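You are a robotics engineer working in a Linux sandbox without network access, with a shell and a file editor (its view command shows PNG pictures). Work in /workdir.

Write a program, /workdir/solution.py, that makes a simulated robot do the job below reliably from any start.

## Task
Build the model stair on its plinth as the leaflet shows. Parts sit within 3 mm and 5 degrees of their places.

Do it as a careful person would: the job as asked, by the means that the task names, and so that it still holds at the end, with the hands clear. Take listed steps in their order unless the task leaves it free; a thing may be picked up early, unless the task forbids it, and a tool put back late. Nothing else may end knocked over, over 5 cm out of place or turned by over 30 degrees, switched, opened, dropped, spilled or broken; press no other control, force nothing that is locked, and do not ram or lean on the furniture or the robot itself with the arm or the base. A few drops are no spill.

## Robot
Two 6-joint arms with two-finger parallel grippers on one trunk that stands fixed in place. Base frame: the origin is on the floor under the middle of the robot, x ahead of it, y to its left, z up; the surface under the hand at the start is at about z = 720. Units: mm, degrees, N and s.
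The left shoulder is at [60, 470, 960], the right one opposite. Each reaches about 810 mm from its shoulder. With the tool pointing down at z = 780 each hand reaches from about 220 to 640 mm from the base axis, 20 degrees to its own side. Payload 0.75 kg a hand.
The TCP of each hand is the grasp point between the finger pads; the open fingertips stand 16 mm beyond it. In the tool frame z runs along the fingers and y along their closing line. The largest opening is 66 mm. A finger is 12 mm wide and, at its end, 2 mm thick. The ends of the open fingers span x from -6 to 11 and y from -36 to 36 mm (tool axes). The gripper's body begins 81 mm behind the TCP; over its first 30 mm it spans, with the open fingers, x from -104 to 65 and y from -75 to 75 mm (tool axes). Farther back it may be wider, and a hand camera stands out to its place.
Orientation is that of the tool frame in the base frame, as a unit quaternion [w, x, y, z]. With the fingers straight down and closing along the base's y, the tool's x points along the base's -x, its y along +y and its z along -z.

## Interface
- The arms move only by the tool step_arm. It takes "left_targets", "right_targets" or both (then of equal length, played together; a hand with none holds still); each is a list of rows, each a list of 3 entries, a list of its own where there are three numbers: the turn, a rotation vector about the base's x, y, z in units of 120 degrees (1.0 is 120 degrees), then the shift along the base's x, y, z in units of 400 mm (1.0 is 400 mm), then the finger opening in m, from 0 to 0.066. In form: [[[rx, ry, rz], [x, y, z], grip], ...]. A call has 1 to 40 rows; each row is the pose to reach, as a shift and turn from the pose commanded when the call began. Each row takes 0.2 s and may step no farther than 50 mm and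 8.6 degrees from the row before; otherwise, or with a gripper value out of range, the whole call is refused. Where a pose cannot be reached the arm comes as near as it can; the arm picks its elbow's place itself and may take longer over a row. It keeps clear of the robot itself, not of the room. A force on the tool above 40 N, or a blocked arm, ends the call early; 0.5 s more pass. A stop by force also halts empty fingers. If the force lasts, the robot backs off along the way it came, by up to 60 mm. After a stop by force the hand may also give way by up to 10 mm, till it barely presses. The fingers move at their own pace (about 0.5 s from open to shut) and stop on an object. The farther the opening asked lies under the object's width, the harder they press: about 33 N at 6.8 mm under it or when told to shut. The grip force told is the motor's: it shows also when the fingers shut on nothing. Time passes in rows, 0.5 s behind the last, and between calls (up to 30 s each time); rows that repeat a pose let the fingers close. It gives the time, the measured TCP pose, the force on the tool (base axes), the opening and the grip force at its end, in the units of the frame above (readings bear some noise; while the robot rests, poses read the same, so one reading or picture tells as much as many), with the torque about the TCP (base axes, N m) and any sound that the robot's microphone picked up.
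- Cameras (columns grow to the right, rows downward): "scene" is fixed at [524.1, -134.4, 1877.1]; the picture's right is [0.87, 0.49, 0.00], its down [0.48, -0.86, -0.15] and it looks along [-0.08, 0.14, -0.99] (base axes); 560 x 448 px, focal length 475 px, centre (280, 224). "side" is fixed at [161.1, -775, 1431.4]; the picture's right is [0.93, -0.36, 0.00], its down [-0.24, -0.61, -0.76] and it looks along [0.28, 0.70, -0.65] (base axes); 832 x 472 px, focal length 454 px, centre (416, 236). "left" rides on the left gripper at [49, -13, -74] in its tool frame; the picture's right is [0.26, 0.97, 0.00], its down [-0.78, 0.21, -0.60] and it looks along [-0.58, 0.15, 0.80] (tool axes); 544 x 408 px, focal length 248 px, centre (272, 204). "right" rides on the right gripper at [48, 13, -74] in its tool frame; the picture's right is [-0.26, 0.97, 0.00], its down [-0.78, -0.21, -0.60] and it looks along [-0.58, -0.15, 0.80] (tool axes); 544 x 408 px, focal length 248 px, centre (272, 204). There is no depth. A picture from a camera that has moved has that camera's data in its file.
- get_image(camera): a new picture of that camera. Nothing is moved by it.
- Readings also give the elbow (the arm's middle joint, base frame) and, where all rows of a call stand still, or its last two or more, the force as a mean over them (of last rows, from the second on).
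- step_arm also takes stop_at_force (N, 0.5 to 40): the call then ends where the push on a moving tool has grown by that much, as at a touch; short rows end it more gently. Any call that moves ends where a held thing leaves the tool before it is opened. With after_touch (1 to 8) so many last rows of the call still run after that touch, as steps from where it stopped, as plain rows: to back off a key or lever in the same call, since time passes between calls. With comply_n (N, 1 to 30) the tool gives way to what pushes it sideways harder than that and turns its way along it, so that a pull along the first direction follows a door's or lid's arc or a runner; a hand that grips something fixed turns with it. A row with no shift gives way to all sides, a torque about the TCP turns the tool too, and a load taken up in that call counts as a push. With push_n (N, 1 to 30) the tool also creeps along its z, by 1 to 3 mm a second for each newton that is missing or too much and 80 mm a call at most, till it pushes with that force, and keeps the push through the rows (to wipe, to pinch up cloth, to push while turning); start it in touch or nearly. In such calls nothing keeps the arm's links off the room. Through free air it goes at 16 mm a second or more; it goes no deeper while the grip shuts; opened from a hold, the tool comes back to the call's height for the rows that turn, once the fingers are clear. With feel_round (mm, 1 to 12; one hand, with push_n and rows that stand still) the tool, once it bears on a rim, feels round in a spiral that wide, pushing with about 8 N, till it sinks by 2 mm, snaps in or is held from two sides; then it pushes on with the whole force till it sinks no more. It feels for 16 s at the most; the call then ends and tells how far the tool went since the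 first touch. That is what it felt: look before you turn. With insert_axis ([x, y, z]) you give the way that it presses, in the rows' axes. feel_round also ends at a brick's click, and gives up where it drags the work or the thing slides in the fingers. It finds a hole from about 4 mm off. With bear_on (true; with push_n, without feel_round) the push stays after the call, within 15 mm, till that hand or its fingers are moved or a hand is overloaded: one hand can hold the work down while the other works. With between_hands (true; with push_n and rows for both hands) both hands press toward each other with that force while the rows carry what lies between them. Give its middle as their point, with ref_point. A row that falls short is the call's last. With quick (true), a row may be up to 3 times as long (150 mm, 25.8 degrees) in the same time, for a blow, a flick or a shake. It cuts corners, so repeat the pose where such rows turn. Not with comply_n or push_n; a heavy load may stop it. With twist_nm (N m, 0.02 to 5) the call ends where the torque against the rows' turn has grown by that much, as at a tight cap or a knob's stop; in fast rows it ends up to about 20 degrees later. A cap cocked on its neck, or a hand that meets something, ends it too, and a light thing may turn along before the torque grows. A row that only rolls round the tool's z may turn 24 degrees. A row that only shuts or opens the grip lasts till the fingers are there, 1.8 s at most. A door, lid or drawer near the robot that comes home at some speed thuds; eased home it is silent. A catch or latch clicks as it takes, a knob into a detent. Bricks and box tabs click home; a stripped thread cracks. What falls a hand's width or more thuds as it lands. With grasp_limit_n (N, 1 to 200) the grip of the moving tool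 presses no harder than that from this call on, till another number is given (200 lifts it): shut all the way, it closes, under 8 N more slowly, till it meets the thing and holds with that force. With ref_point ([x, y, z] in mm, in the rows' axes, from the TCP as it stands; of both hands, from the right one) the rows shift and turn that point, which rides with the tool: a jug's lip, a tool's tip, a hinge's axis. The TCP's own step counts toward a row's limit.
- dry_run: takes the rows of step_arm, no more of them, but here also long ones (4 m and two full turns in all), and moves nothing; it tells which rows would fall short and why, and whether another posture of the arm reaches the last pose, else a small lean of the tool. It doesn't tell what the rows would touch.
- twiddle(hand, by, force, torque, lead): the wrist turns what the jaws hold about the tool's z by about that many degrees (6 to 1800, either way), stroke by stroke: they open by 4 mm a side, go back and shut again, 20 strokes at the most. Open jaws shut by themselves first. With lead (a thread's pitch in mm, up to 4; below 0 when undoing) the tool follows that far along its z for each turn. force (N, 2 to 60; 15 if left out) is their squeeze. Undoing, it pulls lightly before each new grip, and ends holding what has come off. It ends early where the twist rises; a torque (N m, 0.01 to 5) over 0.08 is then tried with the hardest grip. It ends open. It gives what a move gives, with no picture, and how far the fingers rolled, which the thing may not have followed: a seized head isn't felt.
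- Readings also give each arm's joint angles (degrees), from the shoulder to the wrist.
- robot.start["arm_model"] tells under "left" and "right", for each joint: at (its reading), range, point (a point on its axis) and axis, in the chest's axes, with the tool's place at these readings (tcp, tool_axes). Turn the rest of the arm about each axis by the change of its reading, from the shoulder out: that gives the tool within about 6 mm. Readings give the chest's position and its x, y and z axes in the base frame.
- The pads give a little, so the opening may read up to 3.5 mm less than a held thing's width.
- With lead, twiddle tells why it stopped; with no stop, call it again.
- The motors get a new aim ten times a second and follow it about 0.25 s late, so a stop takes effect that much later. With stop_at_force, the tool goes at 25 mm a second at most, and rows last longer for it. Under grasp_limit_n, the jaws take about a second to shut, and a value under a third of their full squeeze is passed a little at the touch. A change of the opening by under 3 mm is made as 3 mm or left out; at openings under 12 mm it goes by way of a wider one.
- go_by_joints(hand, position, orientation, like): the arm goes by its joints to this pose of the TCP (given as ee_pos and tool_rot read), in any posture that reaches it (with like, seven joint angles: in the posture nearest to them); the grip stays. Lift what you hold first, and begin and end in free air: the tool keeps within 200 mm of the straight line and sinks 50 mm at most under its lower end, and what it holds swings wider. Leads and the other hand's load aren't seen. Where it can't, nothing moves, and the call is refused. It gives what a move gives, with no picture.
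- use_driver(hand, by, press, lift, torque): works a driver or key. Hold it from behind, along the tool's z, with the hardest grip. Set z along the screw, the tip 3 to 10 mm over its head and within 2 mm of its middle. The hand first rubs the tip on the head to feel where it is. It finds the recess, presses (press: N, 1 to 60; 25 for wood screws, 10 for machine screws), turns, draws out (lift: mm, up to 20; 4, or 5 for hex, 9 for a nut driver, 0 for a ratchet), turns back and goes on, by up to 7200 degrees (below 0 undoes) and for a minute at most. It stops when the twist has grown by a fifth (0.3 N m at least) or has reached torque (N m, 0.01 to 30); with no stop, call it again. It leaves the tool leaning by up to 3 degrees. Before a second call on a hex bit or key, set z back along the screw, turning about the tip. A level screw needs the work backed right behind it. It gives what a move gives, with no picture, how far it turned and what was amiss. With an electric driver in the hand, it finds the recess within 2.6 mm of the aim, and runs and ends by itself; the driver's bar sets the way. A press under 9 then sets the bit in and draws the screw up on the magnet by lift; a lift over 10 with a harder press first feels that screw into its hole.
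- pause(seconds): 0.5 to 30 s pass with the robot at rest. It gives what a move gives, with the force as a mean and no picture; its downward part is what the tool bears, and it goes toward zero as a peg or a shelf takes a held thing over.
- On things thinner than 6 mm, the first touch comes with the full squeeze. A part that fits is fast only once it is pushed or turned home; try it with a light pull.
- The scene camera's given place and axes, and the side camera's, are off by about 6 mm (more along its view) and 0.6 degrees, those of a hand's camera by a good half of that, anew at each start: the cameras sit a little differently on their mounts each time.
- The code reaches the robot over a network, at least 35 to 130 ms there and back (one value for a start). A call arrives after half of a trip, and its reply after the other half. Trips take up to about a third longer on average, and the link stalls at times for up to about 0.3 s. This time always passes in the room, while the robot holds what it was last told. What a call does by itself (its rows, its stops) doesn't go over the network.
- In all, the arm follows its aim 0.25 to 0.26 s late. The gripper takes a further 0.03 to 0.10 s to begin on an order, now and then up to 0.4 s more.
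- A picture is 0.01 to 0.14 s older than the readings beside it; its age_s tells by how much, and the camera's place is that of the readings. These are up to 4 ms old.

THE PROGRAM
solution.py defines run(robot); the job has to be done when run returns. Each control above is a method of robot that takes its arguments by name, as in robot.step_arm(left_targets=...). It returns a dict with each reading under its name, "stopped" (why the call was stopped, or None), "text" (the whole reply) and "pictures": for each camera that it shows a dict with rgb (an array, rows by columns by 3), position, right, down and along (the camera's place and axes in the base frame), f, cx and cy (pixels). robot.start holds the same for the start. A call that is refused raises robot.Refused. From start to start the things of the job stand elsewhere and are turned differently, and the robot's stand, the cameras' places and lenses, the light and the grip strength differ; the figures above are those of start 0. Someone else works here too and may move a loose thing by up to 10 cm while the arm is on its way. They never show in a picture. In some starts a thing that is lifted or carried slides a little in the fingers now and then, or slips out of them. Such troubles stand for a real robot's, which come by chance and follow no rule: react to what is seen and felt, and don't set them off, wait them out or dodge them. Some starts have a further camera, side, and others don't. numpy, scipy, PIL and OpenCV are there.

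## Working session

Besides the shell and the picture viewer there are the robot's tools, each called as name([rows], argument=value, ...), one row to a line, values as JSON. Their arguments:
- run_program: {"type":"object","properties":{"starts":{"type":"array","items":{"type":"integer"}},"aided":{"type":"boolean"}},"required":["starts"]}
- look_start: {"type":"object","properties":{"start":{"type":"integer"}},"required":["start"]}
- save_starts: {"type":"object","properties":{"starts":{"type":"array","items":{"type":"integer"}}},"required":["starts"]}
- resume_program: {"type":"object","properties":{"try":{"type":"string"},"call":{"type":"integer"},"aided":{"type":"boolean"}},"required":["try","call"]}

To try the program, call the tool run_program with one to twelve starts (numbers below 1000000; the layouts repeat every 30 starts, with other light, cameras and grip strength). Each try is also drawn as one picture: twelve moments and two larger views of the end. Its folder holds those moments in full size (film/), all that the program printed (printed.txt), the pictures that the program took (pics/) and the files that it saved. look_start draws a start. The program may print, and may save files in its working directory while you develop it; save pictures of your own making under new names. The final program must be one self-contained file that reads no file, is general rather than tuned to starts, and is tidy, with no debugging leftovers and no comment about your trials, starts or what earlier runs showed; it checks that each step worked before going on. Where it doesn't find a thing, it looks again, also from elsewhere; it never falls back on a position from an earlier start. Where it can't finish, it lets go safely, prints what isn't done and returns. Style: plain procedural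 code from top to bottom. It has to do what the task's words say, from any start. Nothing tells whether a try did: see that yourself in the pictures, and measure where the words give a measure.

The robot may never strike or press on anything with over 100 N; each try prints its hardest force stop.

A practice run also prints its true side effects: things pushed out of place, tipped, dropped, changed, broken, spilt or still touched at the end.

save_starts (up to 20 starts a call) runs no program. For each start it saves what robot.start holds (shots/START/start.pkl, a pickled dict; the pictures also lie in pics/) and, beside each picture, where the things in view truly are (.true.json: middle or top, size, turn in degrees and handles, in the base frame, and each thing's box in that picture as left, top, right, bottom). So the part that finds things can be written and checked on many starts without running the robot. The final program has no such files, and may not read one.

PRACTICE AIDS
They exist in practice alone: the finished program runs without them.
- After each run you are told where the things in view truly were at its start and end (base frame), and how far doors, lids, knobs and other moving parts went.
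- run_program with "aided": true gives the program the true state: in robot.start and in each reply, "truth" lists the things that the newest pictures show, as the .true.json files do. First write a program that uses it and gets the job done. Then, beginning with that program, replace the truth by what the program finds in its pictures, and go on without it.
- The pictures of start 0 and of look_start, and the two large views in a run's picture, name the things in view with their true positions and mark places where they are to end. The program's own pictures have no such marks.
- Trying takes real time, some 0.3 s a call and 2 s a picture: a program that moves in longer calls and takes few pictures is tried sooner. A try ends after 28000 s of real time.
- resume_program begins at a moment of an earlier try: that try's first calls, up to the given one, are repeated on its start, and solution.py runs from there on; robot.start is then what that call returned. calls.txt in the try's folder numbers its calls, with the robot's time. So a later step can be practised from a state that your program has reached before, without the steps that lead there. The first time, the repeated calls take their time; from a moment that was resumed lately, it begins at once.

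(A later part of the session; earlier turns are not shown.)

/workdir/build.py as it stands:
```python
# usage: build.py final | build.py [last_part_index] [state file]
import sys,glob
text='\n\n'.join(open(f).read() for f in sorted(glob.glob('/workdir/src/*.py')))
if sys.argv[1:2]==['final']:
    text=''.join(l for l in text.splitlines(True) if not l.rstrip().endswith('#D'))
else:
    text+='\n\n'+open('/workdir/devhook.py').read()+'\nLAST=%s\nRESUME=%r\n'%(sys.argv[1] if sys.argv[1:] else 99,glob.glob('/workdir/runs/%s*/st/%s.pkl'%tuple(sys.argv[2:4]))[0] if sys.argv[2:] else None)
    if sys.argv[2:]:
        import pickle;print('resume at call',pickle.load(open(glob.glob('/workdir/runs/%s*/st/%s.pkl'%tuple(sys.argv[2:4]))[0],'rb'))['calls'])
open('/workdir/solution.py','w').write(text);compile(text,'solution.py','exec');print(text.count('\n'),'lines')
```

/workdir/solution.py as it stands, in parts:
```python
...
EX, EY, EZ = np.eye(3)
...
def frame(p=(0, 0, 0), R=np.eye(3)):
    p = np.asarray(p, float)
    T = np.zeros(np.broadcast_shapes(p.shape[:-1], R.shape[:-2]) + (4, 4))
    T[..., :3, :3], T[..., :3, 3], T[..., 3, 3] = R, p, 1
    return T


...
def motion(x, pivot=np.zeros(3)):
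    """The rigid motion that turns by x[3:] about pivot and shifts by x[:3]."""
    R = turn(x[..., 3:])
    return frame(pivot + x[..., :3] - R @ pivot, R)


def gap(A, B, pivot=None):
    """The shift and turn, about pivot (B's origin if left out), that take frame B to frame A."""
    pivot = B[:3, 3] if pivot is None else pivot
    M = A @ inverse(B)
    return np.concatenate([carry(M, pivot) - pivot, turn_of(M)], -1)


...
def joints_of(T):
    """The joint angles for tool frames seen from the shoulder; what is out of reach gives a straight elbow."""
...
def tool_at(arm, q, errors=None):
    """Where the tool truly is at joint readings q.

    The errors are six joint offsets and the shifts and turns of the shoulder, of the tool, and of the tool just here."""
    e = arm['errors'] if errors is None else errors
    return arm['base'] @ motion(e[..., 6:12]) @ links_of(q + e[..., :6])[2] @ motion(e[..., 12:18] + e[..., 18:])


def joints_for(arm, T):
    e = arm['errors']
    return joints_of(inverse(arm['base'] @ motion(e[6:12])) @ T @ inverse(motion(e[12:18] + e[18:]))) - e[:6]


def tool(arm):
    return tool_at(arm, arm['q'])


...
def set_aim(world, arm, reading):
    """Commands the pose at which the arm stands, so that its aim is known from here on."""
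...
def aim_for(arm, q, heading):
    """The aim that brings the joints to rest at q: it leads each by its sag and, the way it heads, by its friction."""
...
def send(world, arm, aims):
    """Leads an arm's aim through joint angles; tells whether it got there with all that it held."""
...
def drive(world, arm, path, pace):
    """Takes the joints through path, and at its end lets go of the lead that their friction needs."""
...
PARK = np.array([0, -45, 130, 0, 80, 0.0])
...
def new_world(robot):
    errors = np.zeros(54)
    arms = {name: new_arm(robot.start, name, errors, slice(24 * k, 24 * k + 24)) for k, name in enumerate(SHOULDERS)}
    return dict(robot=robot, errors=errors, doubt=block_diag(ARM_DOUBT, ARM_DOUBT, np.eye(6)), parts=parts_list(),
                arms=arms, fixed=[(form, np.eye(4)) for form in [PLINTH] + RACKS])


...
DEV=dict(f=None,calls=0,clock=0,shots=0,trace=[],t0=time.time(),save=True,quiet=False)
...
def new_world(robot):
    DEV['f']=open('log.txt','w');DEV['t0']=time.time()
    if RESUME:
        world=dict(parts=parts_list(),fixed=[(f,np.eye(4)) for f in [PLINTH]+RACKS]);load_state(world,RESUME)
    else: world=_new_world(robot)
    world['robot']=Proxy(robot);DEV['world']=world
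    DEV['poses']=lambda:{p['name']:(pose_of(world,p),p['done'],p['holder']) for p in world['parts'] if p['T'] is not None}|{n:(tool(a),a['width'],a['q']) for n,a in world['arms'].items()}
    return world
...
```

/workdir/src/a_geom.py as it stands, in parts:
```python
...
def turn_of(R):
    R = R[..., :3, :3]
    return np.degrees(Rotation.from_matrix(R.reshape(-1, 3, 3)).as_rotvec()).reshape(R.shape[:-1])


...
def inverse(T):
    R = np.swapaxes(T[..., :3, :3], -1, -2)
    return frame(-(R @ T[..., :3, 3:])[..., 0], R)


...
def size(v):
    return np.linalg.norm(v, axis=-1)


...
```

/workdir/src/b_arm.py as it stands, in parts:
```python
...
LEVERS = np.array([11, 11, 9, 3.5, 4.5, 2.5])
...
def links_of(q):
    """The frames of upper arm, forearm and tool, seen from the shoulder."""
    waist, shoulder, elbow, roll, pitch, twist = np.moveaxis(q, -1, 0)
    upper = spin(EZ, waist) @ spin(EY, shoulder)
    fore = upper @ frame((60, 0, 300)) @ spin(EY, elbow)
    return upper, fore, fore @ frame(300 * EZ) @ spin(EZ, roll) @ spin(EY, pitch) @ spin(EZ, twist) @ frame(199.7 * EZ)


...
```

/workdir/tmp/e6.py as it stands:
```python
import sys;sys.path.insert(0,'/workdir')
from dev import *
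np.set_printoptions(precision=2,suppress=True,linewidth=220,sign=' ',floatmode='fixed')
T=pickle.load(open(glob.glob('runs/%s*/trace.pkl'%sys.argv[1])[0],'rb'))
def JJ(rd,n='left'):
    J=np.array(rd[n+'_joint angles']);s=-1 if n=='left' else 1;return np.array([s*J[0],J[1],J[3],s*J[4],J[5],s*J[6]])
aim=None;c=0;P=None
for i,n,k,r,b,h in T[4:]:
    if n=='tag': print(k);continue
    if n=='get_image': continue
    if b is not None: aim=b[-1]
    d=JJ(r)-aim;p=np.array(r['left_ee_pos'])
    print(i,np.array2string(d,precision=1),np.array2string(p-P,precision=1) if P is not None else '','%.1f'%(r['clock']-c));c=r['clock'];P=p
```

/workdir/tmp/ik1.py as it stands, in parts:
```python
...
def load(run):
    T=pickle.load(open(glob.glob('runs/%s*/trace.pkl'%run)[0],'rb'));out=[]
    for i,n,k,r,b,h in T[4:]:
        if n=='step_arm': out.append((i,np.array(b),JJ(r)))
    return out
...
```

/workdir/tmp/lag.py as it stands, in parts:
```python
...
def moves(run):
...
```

```bash
cd /workdir; python3 tmp/e6.py 029 | cut -c1-75 | sed -n '1,118p'
```

```text
5 [-0.3  0.6  0.4  0.4  0.3 -0.6]  17.6
6 [-0.3  1.4 -0.1  0.0  0.9 -0.1] [ 0.1 -0.2  1.0] 0.8
twist
7 [-0.3  1.4 -0.1  0.1  0.5 -0.4] [ 0.9  0.2  1.0] 0.8
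8 [-0.3  1.4 -0.1  0.1  0.5 -0.4] [-0.1 -0.1 -0.1] 0.9
9 [-0.3  1.4  0.0  0.1  0.5 -0.4] [ 0.1 -0.1 -0.2] 0.8
10 [-0.3  1.4  0.0  0.1  0.5 -0.4] [-0.1  0.0 -0.1] 0.8
11 [-0.3  1.4  0.0  0.0  0.5 -0.5] [ 0.0  0.0  0.0] 0.8
12 [-0.3  1.4  0.0  0.0  0.5 -0.6] [-0.1  0.0 -0.1] 0.8
13 [-0.2  1.4  0.1 -0.2  0.3 -0.1] [ 0.0  0.3 -0.7] 0.8
14 [-0.1  1.4  0.1 -0.2  0.2 -0.1] [-0.1  0.7  0.1] 0.8
15 [-0.1  1.4  0.1 -0.2  0.2 -0.1] [-0.1  0.1 -0.1] 0.9
16 [-0.1  1.4  0.1 -0.2  0.1 -0.2] [ 0.0  0.0 -0.1] 0.8
17 [-0.1  1.4  0.2 -0.2  0.1 -0.3] [-0.1  0.0  0.0] 0.8
18 [-0.1  1.3  0.2 -0.2  0.1 -0.3] [ 0.0  0.0 -0.1] 0.8
19 [-0.1  1.3  0.2 -0.2  0.1 -0.4] [-0.1  0.0  0.0] 0.8
20 [-0.1  1.3  0.5  0.1 -0.3 -0.4] [-0.1 -0.1 -1.2] 0.9
21 [-0.1  1.3  0.5  0.1  0.0 -0.4] [-0.4 -0.2 -0.4] 0.8
22 [-0.1  1.3  0.4  0.0  0.0 -0.4] [ 0.0  0.2  1.0] 0.8
23 [-0.1  1.3  0.3 -0.1  0.0 -0.4] [ 0.1  0.1  0.2] 0.8
24 [-0.1  1.3  0.3 -0.3 -0.1  0.1] [ 0.4 -0.4 -0.2] 1.0
25 [-0.1  1.3  0.3 -0.3  0.0  0.1] [-0.1  0.0  0.1] 0.8
26 [-0.1  1.3  0.3 -0.3  0.0 -0.0] [ 0.0  0.0  0.0] 0.8
27 [-0.1  1.3  0.3 -0.3  0.0 -0.1] [ 0.0  0.1  0.1] 0.8
28 [-0.1  1.3  0.3 -0.3  0.0 -0.1] [ 0.0  0.0  0.1] 0.8
29 [-0.1  1.3  0.3 -0.3  0.0 -0.2] [ 0.0  0.1  0.0] 0.8
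30 [ 0.0  1.3  0.3 -0.3  0.0 -0.2] [-0.1  0.0  0.1] 0.8
31 [ 0.0  1.3  0.3 -0.3  0.0 -0.2] [ 0.0  0.0  0.1] 0.8
32 [ 0.0  1.3  0.4 -0.2 -0.3 -0.2] [ 0.6  0.1  0.0] 1.0
twist+dither
33 [ 0.0  1.3  0.4 -0.4  0.1  0.3] [-1.3  0.0 -1.1] 1.4
34 [ 0.0  1.3  0.4 -0.5  0.2  0.3] [-0.3  0.0  0.0] 1.4
35 [ 0.0  1.3  0.4 -0.5  0.1  0.4] [ 0.4  0.0  0.4] 1.4
36 [ 0.0  1.3  0.4 -0.5  0.2  0.4] [-0.3  0.1 -0.3] 1.4
37 [ 0.0  1.3  0.4 -0.7  0.2  0.4] [ 0.0 -0.1  0.0] 1.4
38 [ 0.0  1.3  0.2 -0.8  0.1  0.6] [ 0.3 -0.3  0.9] 1.4
39 [ 0.0  1.2  0.3 -0.2  0.2  0.1] [-0.4  1.4  0.9] 1.5
40 [ 0.0  1.2  0.3  0.0  0.4 -0.1] [-0.5  0.2 -0.1] 1.4
41 [ 0.0  1.2  0.3 -0.4  0.2  0.5] [ 0.7 -1.0 -0.6] 1.4
42 [ 0.0  1.2  0.1 -0.5  0.3  0.4] [ 0.1  0.3  1.0] 1.4
43 [ 0.0  1.2  0.1 -0.5  0.4  0.4] [-0.3  0.0 -0.1] 1.5
44 [ 0.0  1.2  0.1 -0.4  0.3  0.2] [ 0.4  0.1  0.2] 1.4
45 [ 0.0  1.2  0.2 -0.4  0.1  0.2] [ 0.2 -0.1 -0.1] 1.4
46 [ 0.0  1.2  0.3 -0.4  0.2  0.2] [-0.4 -0.1 -0.7] 1.4
47 [ 0.0  1.2 -0.1 -0.6  0.6  0.4] [ 0.0  0.0  1.9] 1.4
48 [ 0.0  1.2  0.1 -0.7  0.2  0.7] [ 0.3 -0.3 -1.4] 1.5
pitch
49 [ 0.0  1.2  0.2 -0.7  0.2  0.7] [-0.1  0.0 -0.2] 0.8
50 [ 0.0  1.2  0.2 -0.7  0.1  0.7] [ 0.0 -0.1 -0.1] 0.8
51 [ 0.0  1.2  0.6 -0.6 -0.1  0.5] [-0.3 -0.4 -2.3] 0.8
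52 [ 0.0  1.2  0.6 -0.6 -0.2  0.5] [ 0.1  0.0  0.0] 0.8
53 [ 0.0  1.2  0.6 -0.6 -0.4  0.4] [ 0.2  0.0  0.2] 0.9
54 [ 0.0  1.2  0.7 -0.6 -0.1  0.3] [-1.4  0.2 -0.6] 0.8
55 [ 0.0  1.2  0.7 -0.6 -0.0  0.3] [-0.1  0.1  0.0] 0.8
56 [ 0.0  1.2  0.6 -0.6 -0.1  0.3] [ 0.0  0.1  0.2] 0.8
57 [ 0.0  1.2  0.6 -0.5 -0.1  0.3] [ 0.0  0.0  0.0] 0.8
58 [ 0.0  1.2  0.6 -0.4 -0.2 -0.0] [-0.2  0.3  0.2] 0.9
59 [ 0.0  1.2  0.7 -0.4 -0.2 -0.0] [ 0.0  0.0  0.0] 0.8
60 [ 0.0  1.2  0.7 -0.4 -0.3 -0.0] [-0.1  0.0 -0.1] 0.8
61 [ 0.0  1.2  0.7 -0.4 -0.3 -0.0] [ 0.0 -0.1  0.0] 0.8
62 [ 0.0  1.2  0.7 -0.3 -0.4 -0.1] [ 0.0  0.2 -0.1] 0.8
63 [ 0.0  1.1  0.3 -0.7  0.3  0.7] [-1.2 -0.1  1.5] 0.8
64 [ 0.0  1.1  0.3 -0.7  0.3  0.7] [ 0.1  0.1  0.2] 0.8
65 [ 0.1  1.1  0.2 -0.7  0.3  0.7] [ 0.0  0.0  0.1] 0.9
66 [ 0.1  1.1  0.2 -0.7  0.2  0.7] [ 0.1  0.0  0.0] 0.8
67 [ 0.1  1.1  0.2 -0.7  0.2  0.7] [ 0.0  0.1  0.0] 0.9
68 [ 0.1  1.2  0.6 -0.7 -0.1  0.6] [-0.6 -0.5 -2.5] 0.8
69 [ 0.1  1.1  0.6 -0.7 -0.1  0.6] [-0.1  0.0  0.0] 0.8
70 [ 0.1  1.1  0.6 -0.7 -0.2  0.6] [ 0.0 -0.1 -0.1] 0.8
pitch+dither
71 [ 0.1  1.1  1.1  0.1 -0.3 -0.3] [-1.6  0.7 -2.2] 1.4
72 [ 0.0  1.1  1.1 -0.1 -0.2 -0.0] [-0.5 -0.5 -0.5] 1.5
73 [ 0.0  1.1  0.8 -0.4  0.1  0.4] [ 0.0 -0.1  1.7] 1.4
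74 [ 0.0  1.1  0.7 -0.4  0.0  0.3] [ 0.8  0.3  1.2] 1.4
75 [ 0.0  1.1  0.7 -0.6  0.1  0.4] [-0.4 -0.1 -0.6] 1.4
76 [ 0.0  1.1  1.0 -0.4  0.0  0.3] [-0.8 -0.2 -1.3] 1.4
77 [ 0.0  1.1  1.0 -0.4 -0.1  0.3] [ 0.3  0.0  0.2] 1.4
78 [ 0.0  1.0  1.1 -0.4 -0.2  0.3] [-0.4 -0.4 -0.5] 1.5
79 [ 0.0  1.0  1.1 -0.4 -0.3  0.3] [ 0.1  0.1  0.2] 1.4
80 [ 0.1  1.0  1.0 -0.6 -0.3  0.5] [ 0.2 -0.2  0.2] 1.4
81 [ 0.1  1.0  1.4  0.1 -0.5 -0.3] [-1.2  1.1 -1.2] 1.4
82 [ 0.1  1.0  1.1 -0.3  0.0  0.4] [-0.9 -0.4  0.3] 1.5
83 [ 0.1  1.0  1.1 -0.2 -0.2 -0.2] [ 0.7  0.0  0.6] 1.4
84 [ 0.1  1.0  1.2  0.0 -0.4 -0.4] [ 0.2  0.1  0.2] 1.4
85 [ 0.0  1.0  1.1 -0.3  0.1 -0.1] [-1.6 -0.4 -0.8] 1.4
86 [ 0.0  0.9  1.2 -0.3 -0.1 -0.0] [ 0.2 -0.1 -0.3] 1.4
waist
87 [-0.0  0.9  1.2 -0.3 -0.1 -0.0] [ 0.0  0.0  0.2] 0.8
88 [ 0.1  0.9  1.2 -0.3 -0.1  0.1] [ 0.1  0.1  0.1] 0.8
89 [ 0.0  0.9  1.2 -0.3 -0.1  0.1] [ 0.0  0.0  0.0] 0.9
90 [ 0.0  0.9  1.3 -0.2 -0.4 -0.1] [ 0.4  0.1 -0.5] 0.8
91 [ 0.0  0.9  1.3 -0.2 -0.4 -0.1] [-0.1  0.0  0.0] 0.8
92 [-0.0  0.9  1.4 -0.2 -0.4 -0.1] [-0.1  0.1  0.0] 0.8
93 [-0.0  0.9  1.4 -0.2 -0.4 -0.1] [ 0.0  0.0  0.1] 0.8
94 [-0.1  0.9  1.4 -0.2 -0.4 -0.1] [ 0.0  0.0  0.1] 0.8
95 [-0.1  0.9  1.4 -0.2 -0.4 -0.1] [ 0.0  0.1  0.1] 0.9
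96 [ 0.0  0.9  1.3 -0.2 -0.4 -0.0] [-0.4  0.7  0.2] 0.8
97 [-0.0  0.9  1.3 -0.2 -0.4 -0.0] [ 0.0  0.1  0.1] 0.8
98 [ 0.1  0.9  1.3 -0.3 -0.4 -0.0] [-0.9  1.2  0.2] 0.8
99 [ 0.0  0.9  1.3 -0.3 -0.4 -0.0] [ 0.0  0.0  0.0] 0.8
100 [ 0.0  0.9  1.3 -0.3 -0.4 -0.0] [-0.1  0.0  0.1] 0.9
101 [ 0.0  0.9  1.3 -0.3 -0.4 -0.0] [ 0.0  0.1  0.0] 0.8
102 [ 0.1  0.9  1.3 -0.4 -0.4  0.3] [-0.4  0.5 -0.4] 0.8
103 [ 0.1  0.9  1.3 -0.4 -0.4  0.3] [-0.1  0.2  0.1] 0.8
104 [ 0.0  0.9  1.3 -0.4 -0.4  0.3] [ 0.0  0.0  0.1] 0.8
105 [ 0.0  0.9  1.3 -0.4 -0.4  0.3] [ 0.0  0.0  0.1] 0.8
106 [ 0.0  0.9  1.3 -0.5 -0.4  0.4] [ 0.3  0.1  0.5] 0.9
107 [-0.0  0.9  1.2 -0.5 -0.4  0.4] [ 0.1  0.1  0.2] 0.8
108 [-0.0  0.9  1.2 -0.5 -0.4  0.4] [ 0.0  0.0  0.2] 0.8
rx
109 [ 0.1  0.8  1.1 -0.2 -0.1  0.3] [-1.0  1.2  1.1] 0.8
110 [ 0.1  0.9  1.1 -0.2 -0.2  0.1] [ 0.3  0.3  0.4] 0.9
111 [ 0.1  0.9  1.1 -0.3 -0.2  0.2] [ 0.1  0.0  0.0] 0.8
112 [ 0.1  0.9  1.2 -0.4 -0.3  0.3] [ 0.0  0.0  0.0] 0.8
113 [ 0.1  0.9  1.2 -0.5 -0.3  0.4] [ 0.0  0.1  0.1] 0.8
114 [ 0.2  0.8  1.3 -0.7 -0.4  0.7] [-0.5  0.6  0.2] 0.9
115 [ 0.2  0.8  1.3 -0.7 -0.4  0.4] [ 0.0  0.2  0.2] 0.9
116 [ 0.2  0.8  1.3 -0.8 -0.4  0.5] [-0.4  0.1  0.0] 0.8
```

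```bash
cd /workdir; for i in 2 3 4; do echo "--- $i"; cat tmp/exp$i.py | cut -c1-220; done
```

```text
--- 2

def run(robot):
    world = new_world(robot); rng = np.random.default_rng(int(abs(robot.start['left_ee_pos'][0]) * 10)); out = []
    for arm in world['arms'].values():
        set_aim(world, arm, robot.start); drive(world, arm, [PARK], 0.8)
    for arm in world['arms'].values():
        Q = rng.uniform((-35, -35, 35, -70, 25, -90), (35, 45, 125, 70, 100, 90), (4000, 6))
        T = arm['base'] @ links_of(Q)[2]
        Q = Q[(T[:, 2, 3] > 1030) & (T[:, 2, 2] < 0.1) & (np.abs(T[:, 1, 3]) > 200)]
        r = size(links_of(Q)[2][:, :2, 3]); Q = Q[np.argsort(r)][np.linspace(0, len(Q) - 1, 16).astype(int)]
        for q in Q:
            s = rng.choice([-1, 1], 6); row = [arm['name'], q, s]
            send(world, arm, [q - 3 * s], 0.8)
            for sign, n in ((1, 8), (-1, 8), (1, 1)):
                if len(row) > 3: send(world, arm, [q - 3 * s * sign] * 2, 0.8)
                send(world, arm, list(q - np.outer(np.linspace(3, 0, n + 1)[1:], s * sign)) + [q] * 2, 1)
                row.append(q - arm['q'])
            out.append(row)
        drive(world, arm, [PARK], 0.8)
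    pickle.dump(out, open('sag.pkl', 'wb'))
--- 3

def run(robot):
    world = new_world(robot); out = []
    for arm in world['arms'].values():
        set_aim(world, arm, robot.start); drive(world, arm, [PARK], 0.8)
    arm = world['arms']['left']
    def go(tag, aims):
        send(world, arm, list(aims)); out.append((tag, np.array(aims), arm['q'].copy(), DEV['clock']))
    for k, q0 in enumerate(([25, 45, 45, 39, 43, 115], [25, 10, 90, -60, 60, 0])):
        q0 = np.array(q0, float); s = np.array([0.6, 1, 1, 1, 1, 0.6])
        go((k, 'start'), [q0 * (1, 0, 1, 1, 1, 1), q0 - 3 * s])
        for a in np.arange(-2, 1.01, 0.2): go((k, 'up'), [q0 + a * s])
        for a in np.arange(0.9, -1.55, -0.1): go((k, 'down'), [q0 + a * s])
        for _ in range(3):
            take_readings(world, world['robot'].pause(seconds=3)); out.append(((k, 'pause'), np.array([arm['aim']]), arm['q'].copy(), DEV['clock']))
        for _ in range(3): world['robot'].get_image(camera='left');world['robot'].pause(seconds=1)
        for a in np.arange(-1.4, 1.01, 0.1): go((k, 'up'), [q0 + a * s])
        for _ in range(3):
            take_readings(world, world['robot'].pause(seconds=3)); out.append(((k, 'pause'), np.array([arm['aim']]), arm['q'].copy(), DEV['clock']))
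        for a in (1.5, 2.5, 4.5, 4.6, 4.7, 1, 0.9, 0.8, 0.3, -0.7, -2.7, -2.8, -2.9): go((k, 'jump'), [q0 + a * s])
        for n, rep in ((6, 1), (10, 1), (6, 2), (10, 2)):
            for side in (1, -1):
                go((k, 'away'), [q0 + 3 * side * s * (1, -1, 1, -1, 1, -1)])
                go((k, 'dither', n, rep), [q0 + (-1) ** i * a * np.array([0.3, 1.2, 0.9, 0.7, 0.7, 0.2]) for i, a in enumerate(np.linspace(1, 0, n + 1)) for _ in range(rep)])
        go((k, 'back'), [q0 * (1, 0, 1, 1, 1, 1)])
    pickle.dump(out, open('exp.pkl', 'wb'));pickle.dump(DEV['trace'],open('trace.pkl','wb'))
--- 4

def run(robot):
    world = new_world(robot)
    for arm in world['arms'].values():
        set_aim(world, arm, robot.start); drive(world, arm, [PARK], 0.8)
    arm = world['arms']['left']
    def step(x, hold=0):
        A = links_of(arm['aim'])[2]
        send(world, arm, [joints_of(motion(np.array(x, float), A[:3, 3]) @ A)] * (1 + hold))
    q0 = np.array([25, 40, 60, 39, 43, 115.])
    send(world, arm, [q0 * (1, 0, 1, 1, 1, 1), q0])
    for tag, x, hold, n in (('zero', [0] * 6, 0, 8), ('z2', [0, 0, 2, 0, 0, 0], 0, 14), ('x.3', [.3, 0, 0, 0, 0, 0], 0, 10), ('x2', [-2, 0, 0, 0, 0, 0], 0, 10), ('ry', [0, 0, 0, 0, .3, 0], 0, 10), ('rx', [0, 0, 0, .1, 0,
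                            ('x2h3', [-2, 0, 0, 0, 0, 0], 3, 8), ('ryh3', [0, 0, 0, 0, -.3, 0], 3, 8), ('ryh10', [0, 0, 0, 0, -.3, 0], 10, 8), ('zero', [0] * 6, 0, 5)):
        trace('tag', tag, None, None, None)
        for _ in range(n): step(x, hold)
    trace('tag', 'joints', None, None, None)
    for _ in range(10):
        A = links_of(arm['aim'])[2]; A = motion(np.array([0, 0, 2, 0, .3, 0]), A[:3, 3]) @ A; arm['aim'] = joints_of(A); DEV['batch'] = [arm['aim']]
        x, y, z, w = Rotation.from_matrix(A[:3, :3]).as_quat(); q = arm['aim']
        world['robot'].go_by_joints(hand='left', position=list(A[:3, 3] + SHOULDERS['left']), orientation=[w, x, y, z], like=[-q[0], q[1], 0, q[2], -q[3], q[4], -q[5]])
    pickle.dump(DEV['trace'],open('trace.pkl','wb'))
```

```bash
cd /workdir; python3 - <<'E'
import sys;sys.path.insert(0,'/workdir');sys.path.insert(0,'/workdir/tmp')
from lag import *
M=moves('030_start8');last=None
for m in M:
    if m['held'] and size((m['q']-m['q0'])*LEVERS)<30 and (last is None or size((m['q']-last)*LEVERS)>100):
        last=m['q'];print(m['c'],m['arm'],m['held'],m['q'].round(0),links_of(m['q'])[2][:3,3].round())
E
```

```text
35 right plain string [  4.  35.  76.  23.  68. -96.] [505. 103. -87.]
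44 right plain string [ 36.  54.  42.  18.  72. -59.] [462. 415. -91.]
67 right bored string [ 3. 52. 54. 33. 73. 82.] [ 566.  135. -118.]
108 right bored string [  48.   55.   50.  -50.   51. -112.] [533. 416. -79.]
140 left riser 1 [-42.  52.  61.  22.  48. 121.] [ 496. -378. -157.]
173 left riser 2 [-46.  59.  42.  20.  59. 123.] [ 497. -427. -134.]
205 left riser 3 [-53.  60.  41.  45.  55. -76.] [ 500. -465. -101.]
261 right riser 4 [  46.   55.   35.  -19.   71. -132.] [494. 423. -53.]
303 left tread 1 [-45.  51.  61.  14.  55. -56.] [ 446. -395. -164.]
339 left tread 2 [-51.  55.  55.  25.  55. -68.] [ 444. -437. -155.]
367 left tread 3 [-56.  57.  44.  35.  61. -73.] [ 443. -480. -109.]
422 right tread 4 [  53.   39.   75.  -43.   49. -103.] [433. 407. -79.]
468 left short post [-42.  45.  72.  54.  38.  95.] [ 537. -346. -100.]
506 right tall post [18. 52. 46. 63. 69. 90.] [548. 351.   1.]
570 left spindle 1 [-48.  52.  72.  97.  49.  56.] [ 540. -379.  -89.]
607 right spindle 2 [  49.   53.   51.  -53.   30. -116.] [535. 489. -42.]
646 right spindle 3 [  46.   44.   67.  -63.   25. -106.] [531. 444. -37.]
690 right spindle 4 [ 48.  45.  64. -66.  44. -93.] [531. 404. -31.]
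734 left handrail [-21.  63.  30. -68.  70. -99.] [ 554. -397.   -6.]
782 left lower cap [-38.  49.  44.  14.  65. 135.] [ 535. -355.  -40.]
819 right upper cap [ 43.  38.  48. -36.  59.  49.] [539. 365.  95.]
```

```bash
cd /workdir; cat > tmp/exp6.py <<'E'

def run(robot):
    world = new_world(robot); rng = np.random.default_rng(1); out = []
    for arm in world['arms'].values():
        set_aim(world, arm, robot.start); drive(world, arm, [PARK], 0.8)
    arm = world['arms']['left']
    def move(kind, T):
        q0, q1 = arm['q'], joints_for(arm, T)
        h = np.where(np.abs(q1 - q0) * LEVERS > 0.25, np.sign(q1 - q0), 0)
        if kind in 'FG': h = np.clip((q1 - q0) * LEVERS / 1.0, -1, 1)
        a0, a1 = aim_for(arm, q0, h), aim_for(arm, q1, h)
        if kind == 'A': drive(world, arm, [q1], 0.06)
        if kind in 'BF': send(world, arm, [a1] * 3)
        if kind == 'C': send(world, arm, [a0, a1, a1, a1])
        if kind == 'D': send(world, arm, [a0] + list(np.linspace(a0, a1, 5)[1:]) + [a1] * 2)
        if kind == 'G': send(world, arm, [a1] * 3 + [aim_for(arm, q1, h * (0, 0.5, 0.5, 0, 0, 0))])
        if kind == 'H': send(world, arm, [a1] * 8)
        return gap(tool(arm), T), arm['q'] - q1, h
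    for k, q in enumerate(([28, 52, 61, 22, 48, 121], [28, 55, 42, 18, 72, -59], [28, 45, 67, -63, 25, -106], [28, 35, 76, 50, 68, 60])):
        q = np.array(q, float); send(world, arm, [q * (1, 0, 1, 1, 1, 1)]); drive(world, arm, [q], 0.5); H = tool_at(arm, q)
        for n in range(10):
            for kind in 'ABCDFGH':
                aside = rng.normal(size=3) * (0.3, 0.3, 1)
                up = move(kind, frame(aside) @ H)
                down = move(kind, frame(aside - 9 * EZ) @ H)
                out.append((k, kind, up, down))
        send(world, arm, [q * (1, 0, 1, 1, 1, 1)])
    pickle.dump(out, open('exp.pkl', 'wb')); pickle.dump(DEV['trace'],open('trace.pkl','wb'))
E
python3 build.py; cat tmp/exp6.py >> solution.py
cat > tmp/e8.py <<'E'
import pickle,glob,sys,numpy as np
np.set_printoptions(precision=2,suppress=True,linewidth=200,sign=' ',floatmode='fixed')
O=[]
for i,f in enumerate(sorted(glob.glob('/workdir/runs/%s*/exp.pkl'%sys.argv[1]))): O+=[((i,o[0]),)+o[1:] for o in pickle.load(open(f,'rb'))]
for kind in sorted({o[1] for o in O}):
    for w,name in ((2,'up'),(3,'dn')):
        G=[np.array([np.r_[o[w][0],o[w][1]] for o in O if o[0]==k and o[1]==kind]) for k in sorted({o[0] for o in O})]
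        sd=np.sqrt(np.mean([g.var(0,ddof=1) for g in G],0));bias=np.sqrt(np.mean([g.mean(0)**2 for g in G],0))
        print(kind,name,'sd',sd[:6],'bias',bias[:3],'joints sd',sd[6:])
E
```

```text
1809 lines
```

run_program(starts=[0,3])

```text
start 0: the program ran to its end; ended at 1030 s after 576 calls; force stops 0; side effects: none; picture: runs/031_start0/film.png
truly, at the start (base frame, mm): plain string middle [515.0, -260.0, 790.0], turned -90.0 degrees; bored string middle [575.0, -260.0, 790.0], turned -90.0 degrees; riser middle [515.0, 372.0, 739.0], turned -90.0 degrees; tread middle [340.0, 444.0, 732.0], turned -86.0 degrees; spindle middle [405.0, -185.0, 786.0], turned -90.0 degrees; riser middle [515.0, 334.0, 739.0], turned -90.0 degrees; tread middle [345.0, 366.0, 732.0], turned -84.0 degrees; spindle middle [405.0, -225.0, 786.0], turned -90.0 degrees; riser middle [515.0, 296.0, 739.0], turned -90.0 degrees; tread middle [350.0, 278.0, 732.0], turned -103.0 degrees; spindle middle [405.0, -265.0, 786.0], turned -90.0 degrees; riser middle [515.0, 258.0, 739.0], turned -90.0 degrees; tread middle [352.0, 190.0, 732.0], turned -90.0 degrees; spindle middle [405.0, -305.0, 786.0], turned -90.0 degrees; handrail middle [357.0, -18.0, 728.0], turned -74.0 degrees; short newel post middle [357.0, -380.0, 804.0], turned -90.0 degrees
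truly, at the end (base frame, mm): plain string middle [515.0, -260.0, 790.0], turned -90.0 degrees; bored string middle [575.0, -260.0, 790.0], turned -90.0 degrees; riser middle [515.0, 372.0, 739.0], turned -90.0 degrees; tread middle [340.0, 444.0, 732.0], turned -86.0 degrees; spindle middle [405.0, -185.0, 786.0], turned -90.0 degrees; riser middle [515.0, 334.0, 739.0], turned -90.0 degrees; tread middle [345.0, 366.0, 732.0], turned -84.0 degrees; spindle middle [405.0, -225.0, 786.0], turned -90.0 degrees; riser middle [515.0, 296.0, 739.0], turned -90.0 degrees; tread middle [350.0, 278.0, 732.0], turned -103.0 degrees; spindle middle [405.0, -265.0, 786.0], turned -90.0 degrees; riser middle [515.0, 258.0, 739.0], turned -90.0 degrees; tread middle [352.0, 190.0, 732.0], turned -90.0 degrees; spindle middle [405.0, -305.0, 786.0], turned -90.0 degrees; handrail middle [357.0, -18.0, 728.0], turned -74.0 degrees; short newel post middle [357.0, -380.0, 804.0], turned -90.0 degrees

start 3: the program ran to its end; ended at 1012 s after 576 calls; force stops 0; side effects: none; picture: runs/031_start3/film.png
truly, at the start (base frame, mm): plain string middle [615.0, -310.0, 790.0], turned -90.0 degrees; bored string middle [675.0, -310.0, 790.0], turned -90.0 degrees; riser middle [615.0, 322.0, 739.0], turned -90.0 degrees; tread middle [454.0, 394.0, 732.0], turned -85.0 degrees; spindle middle [505.0, -235.0, 786.0], turned -90.0 degrees; riser middle [615.0, 284.0, 739.0], turned -90.0 degrees; tread middle [448.0, 302.0, 732.0], turned -86.0 degrees; spindle middle [505.0, -275.0, 786.0], turned -90.0 degrees; riser middle [615.0, 246.0, 739.0], turned -90.0 degrees; tread middle [439.0, 216.0, 732.0], turned -93.0 degrees; spindle middle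 [505.0, -315.0, 786.0], turned -90.0 degrees; riser middle [615.0, 208.0, 739.0], turned -90.0 degrees; tread middle [467.0, 137.0, 732.0], turned -90.0 degrees; spindle middle [505.0, -355.0, 786.0], turned -90.0 degrees; handrail middle [528.0, -53.0, 728.0], turned -89.0 degrees; short newel post middle [457.0, -430.0, 804.0], turned -90.0 degrees
truly, at the end (base frame, mm): plain string middle [615.0, -310.0, 790.0], turned -90.0 degrees; bored string middle [675.0, -310.0, 790.0], turned -90.0 degrees; riser middle [615.0, 322.0, 739.0], turned -90.0 degrees; tread middle [454.0, 394.0, 732.0], turned -85.0 degrees; spindle middle [505.0, -235.0, 786.0], turned -90.0 degrees; riser middle [615.0, 284.0, 739.0], turned -90.0 degrees; tread middle [448.0, 302.0, 732.0], turned -86.0 degrees; spindle middle [505.0, -275.0, 786.0], turned -90.0 degrees; riser middle [615.0, 246.0, 739.0], turned -90.0 degrees; tread middle [439.0, 216.0, 732.0], turned -93.0 degrees; spindle middle [505.0, -315.0, 786.0], turned -90.0 degrees; riser middle [615.0, 208.0, 739.0], turned -90.0 degrees; tread middle [467.0, 137.0, 732.0], turned -90.0 degrees; spindle middle [505.0, -355.0, 786.0], turned -90.0 degrees; handrail middle [528.0, -53.0, 728.0], turned -89.0 degrees; short newel post middle [457.0, -430.0, 804.0], turned -90.0 degrees
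```

```bash
cd /workdir; python3 tmp/e8.py 031
```

```text
A up sd [ 0.82  0.59  1.45  0.15  0.19  0.14] bias [ 0.85  0.63  1.29] joints sd [ 0.07  0.17  0.32  0.29  0.21  0.36]
A dn sd [ 0.73  0.59  1.63  0.16  0.22  0.15] bias [ 0.61  0.53  0.94] joints sd [ 0.05  0.17  0.28  0.31  0.22  0.34]
B up sd [ 0.78  0.60  1.74  0.15  0.20  0.14] bias [ 0.83  0.46  1.39] joints sd [ 0.06  0.25  0.42  0.30  0.30  0.37]
B dn sd [ 1.01  0.75  1.71  0.15  0.22  0.15] bias [ 0.39  0.24  1.27] joints sd [ 0.06  0.25  0.45  0.33  0.30  0.39]
C up sd [ 0.87  0.73  1.70  0.18  0.24  0.15] bias [ 0.81  0.54  1.28] joints sd [ 0.07  0.24  0.38  0.33  0.32  0.38]
C dn sd [ 0.97  0.77  1.58  0.16  0.21  0.15] bias [ 0.48  0.45  1.06] joints sd [ 0.06  0.27  0.46  0.33  0.30  0.37]
D up sd [ 0.85  0.70  1.84  0.19  0.22  0.17] bias [ 0.86  0.46  1.64] joints sd [ 0.06  0.20  0.37  0.34  0.30  0.36]
D dn sd [ 0.88  0.65  1.54  0.17  0.25  0.14] bias [ 0.64  0.64  0.67] joints sd [ 0.05  0.20  0.39  0.34  0.30  0.36]
F up sd [ 0.84  0.61  2.03  0.17  0.23  0.17] bias [ 0.81  0.42  1.82] joints sd [ 0.05  0.28  0.50  0.44  0.34  0.46]
F dn sd [ 0.88  0.68  2.14  0.18  0.26  0.17] bias [ 0.37  0.44  1.30] joints sd [ 0.06  0.30  0.45  0.34  0.34  0.39]
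G up sd [ 0.93  0.87  1.91  0.15  0.21  0.14] bias [ 0.72  0.68  1.86] joints sd [ 0.08  0.30  0.47  0.34  0.28  0.43]
G dn sd [ 0.88  0.78  2.08  0.17  0.22  0.17] bias [ 0.42  0.72  1.27] joints sd [ 0.08  0.29  0.41  0.32  0.27  0.40]
H up sd [ 0.92  0.76  1.78  0.17  0.21  0.16] bias [ 0.60  0.59  1.95] joints sd [ 0.09  0.22  0.43  0.35  0.33  0.39]
H dn sd [ 1.00  0.75  1.73  0.17  0.23  0.18] bias [ 0.55  0.61  1.21] joints sd [ 0.08  0.28  0.46  0.39  0.31  0.44]
```

```bash
cd /workdir; cat > tmp/per.py <<'E'
import sys;sys.path.insert(0,'/workdir');sys.path.insert(0,'/workdir/tmp')
from lag import *
D=[]
for run in ('031_start0','031_start3'):
    M=moves(run);O=pickle.load(open(glob.glob('runs/%s/exp.pkl'%run)[0],'rb'))
    M=[m for m in M if m['arm']=='left' and size((m['q']-m['q0'])*LEVERS)<60 and np.abs(m['q'][1])>20]
    seq=[(o[0],o[1],w,o[w]) for o in O for w in (2,3)];print(len(M),len(seq))
    for m,s in zip(M,seq): D.append((run,)+s[:3]+(s[3][0],links_of(m['b'][-1])[2],m['b'][-1],m['q']))
pickle.dump(D,open('tmp/per.pkl','wb'))
for run in ('031_start0','031_start3'):
    E=[];C=[];K=[]
    for k in range(4):
      for w in (2,3):
        S=[d for d in D if d[0]==run and d[1]==k and d[3]==w and d[2] in 'BCDFH']
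        e=np.array([d[4] for d in S]);E.append(e-e.mean(0));K+=[k]*len(S)
        C.append([np.r_[d[5][:3,3],turn_of(d[5]@inverse(links_of(np.round(S[0][6]))[2]))] for d in S])
    for ax in range(6):
        P=np.geomspace(.3,12,1500) if ax<3 else np.geomspace(.1,3,800)
        pw=sum(np.abs(np.exp(2j*np.pi*np.array(c)[:,ax][None]/P[:,None])@e[:,ax])**2/(e[:,ax]**2).sum() for c,e in zip(C,E))/len(C)
        i=np.argsort(-pw)[:1];print(run,ax,'best P',P[i],'power',pw[i],'median',np.median(pw).round(2),'cmd sd',np.mean([np.array(c)[:,ax].std() for c in C]).round(2))
E
python3 tmp/per.py
```

```text
560 560
560 560
031_start0 0 best P [6.25] power [4.27] median 1.36 cmd sd 1.19
031_start0 1 best P [3.45] power [2.51] median 1.13 cmd sd 1.04
031_start0 2 best P [12.] power [5.55] median 1.16 cmd sd 2.58
031_start0 3 best P [0.87] power [3.62] median 2.15 cmd sd 0.14
031_start0 4 best P [1.41] power [7.02] median 3.76 cmd sd 0.26
031_start0 5 best P [0.3] power [1.39] median 0.79 cmd sd 0.09
031_start3 0 best P [7.32] power [3.04] median 1.17 cmd sd 1.15
031_start3 1 best P [0.46] power [1.61] median 0.89 cmd sd 0.97
031_start3 2 best P [12.] power [3.64] median 1.04 cmd sd 3.03
031_start3 3 best P [0.67] power [2.86] median 1.64 cmd sd 0.16
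031_start3 4 best P [1.3] power [6.62] median 3.69 cmd sd 0.3
031_start3 5 best P [0.16] power [1.48] median 0.76 cmd sd 0.08
```

```bash
cd /workdir; cat > tmp/per2.py <<'E'
import sys;sys.path.insert(0,'/workdir');sys.path.insert(0,'/workdir/tmp')
from lag import *
np.set_printoptions(precision=2,suppress=True,linewidth=200,sign=' ',floatmode='fixed')
D=pickle.load(open('tmp/per.pkl','rb'))
G=[]
for run in ('031_start0','031_start3'):
    for k in range(4):
        S=[d for d in D if d[0]==run and d[1]==k];e=np.array([d[4] for d in S])
        for w in (0,1): e[w::2]-=e[w::2].mean(0)
        G.append(e);print(run,k,e.std(0),'kurt',((e/e.std(0))**4).mean(0)[:3])
for lag in (1,2,3,4,6,10): print(lag,np.mean([(e[lag:]*e[:-lag]).mean(0)/e.var(0) for e in G],0))
print(np.corrcoef(G[0].T));print(np.corrcoef(G[1].T))
for d in [d for d in D if d[0]=='031_start0' and d[1]==0][:28]: print(d[2],d[3],d[4],d[7]-d[6])
E
python3 tmp/per2.py
```

```text
031_start0 0 [ 0.87  0.59  1.40  0.15  0.23  0.17] kurt [ 3.30  2.71  3.43]
031_start0 1 [ 0.86  0.67  2.02  0.17  0.25  0.16] kurt [ 3.48  3.62  5.02]
031_start0 2 [ 0.74  0.61  1.86  0.19  0.26  0.17] kurt [ 3.13  3.18  2.73]
031_start0 3 [ 0.76  0.54  1.11  0.14  0.19  0.15] kurt [ 3.09  2.72  3.72]
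031_start3 0 [ 0.90  0.67  1.84  0.18  0.24  0.15] kurt [ 2.81  2.61  3.47]
031_start3 1 [ 1.12  0.82  2.51  0.17  0.25  0.14] kurt [ 2.55  3.27  3.29]
031_start3 2 [ 0.87  0.89  1.83  0.16  0.18  0.17] kurt [ 2.87  2.58  6.00]
031_start3 3 [ 0.94  0.80  1.41  0.14  0.16  0.15] kurt [ 2.93  3.41  2.42]
1 [ 0.10  0.29  0.15  0.10  0.09  0.22]
2 [ 0.06  0.12  0.09  0.04  0.03  0.04]
3 [ 0.09  0.07  0.05  0.06  0.07  0.06]
4 [ 0.00  0.01  0.05  0.02  0.03 -0.03]
6 [ 0.04  0.03  0.01  0.05 -0.01 -0.01]
10 [ 0.03 -0.02 -0.03  0.01 -0.03  0.05]
[[ 1.00  0.22  0.47  0.26 -0.69 -0.33]
 [ 0.22  1.00  0.19  0.34 -0.21  0.04]
 [ 0.47  0.19  1.00  0.51 -0.67  0.03]
 [ 0.26  0.34  0.51  1.00 -0.47  0.02]
 [-0.69 -0.21 -0.67 -0.47  1.00  0.16]
 [-0.33  0.04  0.03  0.02  0.16  1.00]]
[[ 1.00  0.27  0.55  0.39 -0.69 -0.27]
 [ 0.27  1.00  0.37  0.57 -0.33  0.14]
 [ 0.55  0.37  1.00  0.52 -0.69  0.01]
 [ 0.39  0.57  0.52  1.00 -0.55 -0.07]
 [-0.69 -0.33 -0.69 -0.55  1.00  0.18]
 [-0.27  0.14  0.01 -0.07  0.18  1.00]]
A 2 [-0.21 -0.31  0.14 -0.06  0.12  0.00] [-0.02  1.37  0.45 -0.17  0.23  0.06]
A 3 [-0.81 -0.11 -1.06  0.04  0.22 -0.13] [ 0.00  1.41  0.65  0.01  0.02  0.07]
B 2 [ 1.48  0.66  1.63  0.09 -0.02 -0.18] [-0.13  2.49  0.31 -0.07  0.23  0.28]
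B 3 [ 2.18  0.26  0.63 -0.09 -0.16 -0.22] [-0.00  0.70 -0.62 -0.67  0.39  0.58]
C 2 [ 1.85  0.46  1.21  0.09 -0.17 -0.30] [-0.01  2.47 -0.37 -0.28 -0.06  0.41]
C 3 [-0.15  0.36 -0.89  0.21  0.09 -0.40] [ 0.02  0.45  0.27 -0.07 -0.13  0.32]
D 2 [ 0.30 -0.07  0.53  0.20  0.20 -0.12] [ 0.03  2.40  0.73  0.29  0.14 -0.07]
D 3 [ 1.00 -0.47  0.03  0.11 -0.01 -0.27] [-0.21  0.49 -0.01 -0.22  0.12  0.22]
F 2 [-0.99 -0.62 -1.14 -0.11  0.51  0.18] [-0.20  2.54 -0.16  0.12  0.53 -0.14]
F 3 [ 0.51 -0.62  0.26 -0.02 -0.16  0.11] [-0.17  0.37  0.14 -0.26  0.10 -0.15]
G 2 [ 0.01 -0.48 -1.13  0.00 -0.00  0.15] [-0.06  1.95  0.76  0.00 -0.02 -0.32]
G 3 [-1.19 -1.18  0.27 -0.09  0.07  0.25] [-0.07  0.63  0.84 -0.03  0.08 -0.38]
H 2 [ 0.63 -0.09  1.67 -0.08 -0.04 -0.03] [-0.13  2.29  0.65 -0.19  0.18  0.15]
H 3 [-0.27  0.31 -0.13  0.34 -0.03  0.08] [-0.06  0.35  0.36  0.27 -0.08 -0.43]
A 2 [ 0.07 -0.15  1.27  0.09 -0.08  0.05] [-0.04  1.21  0.62 -0.02  0.03 -0.15]
A 3 [ 0.57  0.35  1.07 -0.08 -0.18 -0.16] [ 0.07  1.31  0.42 -0.41 -0.03  0.35]
B 2 [ 0.90  0.80  1.45  0.13 -0.30 -0.07] [ 0.17  2.26  0.02 -0.30 -0.30  0.06]
B 3 [ 0.10  0.10  0.65  0.10 -0.04 -0.11] [ 0.12  0.32  0.18 -0.20  0.08  0.12]
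C 2 [ 0.02  0.07  2.16  0.09 -0.02 -0.18] [-0.11  2.08  1.01  0.02 -0.05  0.15]
C 3 [ 0.02 -0.83 -2.24 -0.20  0.18 -0.16] [-0.02  0.66  0.39 -0.49  0.23  0.35]
D 2 [ 1.06  0.67  2.85  0.05 -0.25  0.10] [ 0.14  2.23  0.60 -0.09  0.10 -0.04]
D 3 [-0.54  0.67  0.05  0.02  0.15  0.18] [ 0.04  0.50 -0.10 -0.19  0.46 -0.02]
F 2 [-0.42  0.24  0.31  0.18  0.13  0.19] [-0.07  2.34  0.67  0.38  0.08 -0.44]
F 3 [-0.02 -0.36  0.41  0.07 -0.09  0.13] [-0.12  0.31  0.27  0.03  0.09 -0.29]
G 2 [ 0.15  0.03  1.91  0.08 -0.06 -0.02] [-0.02  1.66  0.33 -0.10  0.13  0.03]
G 3 [-0.75 -0.37  1.41 -0.08 -0.04 -0.03] [ 0.04  0.56  0.72 -0.25 -0.01  0.11]
H 2 [-0.84 -0.10  1.26  0.06 -0.13  0.29] [ 0.12  2.03  1.31  0.21 -0.20 -0.53]
H 3 [ 1.06 -0.80  0.06  0.00 -0.23 -0.33] [-0.05  0.34  1.08 -0.41 -0.21  0.22]
```

```bash
cd /workdir; cat > tmp/exp7.py <<'E'

def run(robot):
    world = new_world(robot); rng = np.random.default_rng(1); out = []
    for arm in world['arms'].values():
        set_aim(world, arm, robot.start); drive(world, arm, [PARK], 0.8)
    arm = world['arms']['left']
    q = np.array([28, 20, 90, 50, 68, 60.]); send(world, arm, [q * (1, 0, 1, 1, 1, 1)])
    d = np.array([1, 2.2, 1.5, 1.5, 1.5, 1.5]) * (1, -1, 1, 1, 1, 1)
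    def cycle(tag, a, b):
        send(world, arm, [a] * 2); send(world, arm, [b] * 3)
        out.append((tag, b, arm['q'].copy()))
    for n in range(8): cycle('same', q - d, q)
    for n in range(10): cycle('other start', q - d * rng.uniform(1, 1.4, 6), q)
    B = links_of(q)[2]
    for tag, x, n in (('x', [.2, 0, 0, 0, 0, 0], 24), ('ry', [0, 0, 0, 0, .05, 0], 24)):
        for k in range(n):
            b = joints_of(motion(np.array(x) * k, B[:3, 3]) @ B); cycle(tag, b - d, b)
    pickle.dump(out, open('exp.pkl', 'wb')); pickle.dump(DEV['trace'],open('trace.pkl','wb'))
E
python3 build.py; cat tmp/exp7.py >> solution.py
cat > tmp/e9.py <<'E'
import sys;sys.path.insert(0,'/workdir')
from dev import *
np.set_printoptions(precision=2,suppress=True,linewidth=200,sign=' ',floatmode='fixed')
O=pickle.load(open(glob.glob('runs/%s*/exp.pkl'%sys.argv[1])[0],'rb'))
m=np.mean([o[2]-o[1] for o in O],0)
for t,b,q in O: print(t[:5],gap(links_of(q-m)[2],links_of(b)[2]))
E
```

```text
1809 lines
```

run_program(starts=[0])

```text
start 0: the program ran to its end; ended at 166 s after 137 calls; force stops 0; side effects: none; picture: runs/032_start0/film.png
truly, at the start (base frame, mm): plain string middle [515.0, -260.0, 790.0], turned -90.0 degrees; bored string middle [575.0, -260.0, 790.0], turned -90.0 degrees; riser middle [515.0, 372.0, 739.0], turned -90.0 degrees; tread middle [340.0, 444.0, 732.0], turned -86.0 degrees; spindle middle [405.0, -185.0, 786.0], turned -90.0 degrees; riser middle [515.0, 334.0, 739.0], turned -90.0 degrees; tread middle [345.0, 366.0, 732.0], turned -84.0 degrees; spindle middle [405.0, -225.0, 786.0], turned -90.0 degrees; riser middle [515.0, 296.0, 739.0], turned -90.0 degrees; tread middle [350.0, 278.0, 732.0], turned -103.0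 degrees; spindle middle [405.0, -265.0, 786.0], turned -90.0 degrees; riser middle [515.0, 258.0, 739.0], turned -90.0 degrees; tread middle [352.0, 190.0, 732.0], turned -90.0 degrees; spindle middle [405.0, -305.0, 786.0], turned -90.0 degrees; handrail middle [357.0, -18.0, 728.0], turned -74.0 degrees; short newel post middle [357.0, -380.0, 804.0], turned -90.0 degrees
truly, at the end (base frame, mm): plain string middle [515.0, -260.0, 790.0], turned -90.0 degrees; bored string middle [575.0, -260.0, 790.0], turned -90.0 degrees; riser middle [515.0, 372.0, 739.0], turned -90.0 degrees; tread middle [340.0, 444.0, 732.0], turned -86.0 degrees; spindle middle [405.0, -185.0, 786.0], turned -90.0 degrees; riser middle [515.0, 334.0, 739.0], turned -90.0 degrees; tread middle [345.0, 366.0, 732.0], turned -84.0 degrees; spindle middle [405.0, -225.0, 786.0], turned -90.0 degrees; riser middle [515.0, 296.0, 739.0], turned -90.0 degrees; tread middle [350.0, 278.0, 732.0], turned -103.0 degrees; spindle middle [405.0, -265.0, 786.0], turned -90.0 degrees; riser middle [515.0, 258.0, 739.0], turned -90.0 degrees; tread middle [352.0, 190.0, 732.0], turned -90.0 degrees; spindle middle [405.0, -305.0, 786.0], turned -90.0 degrees; handrail middle [357.0, -18.0, 728.0], turned -74.0 degrees; short newel post middle [357.0, -380.0, 804.0], turned -90.0 degrees
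```

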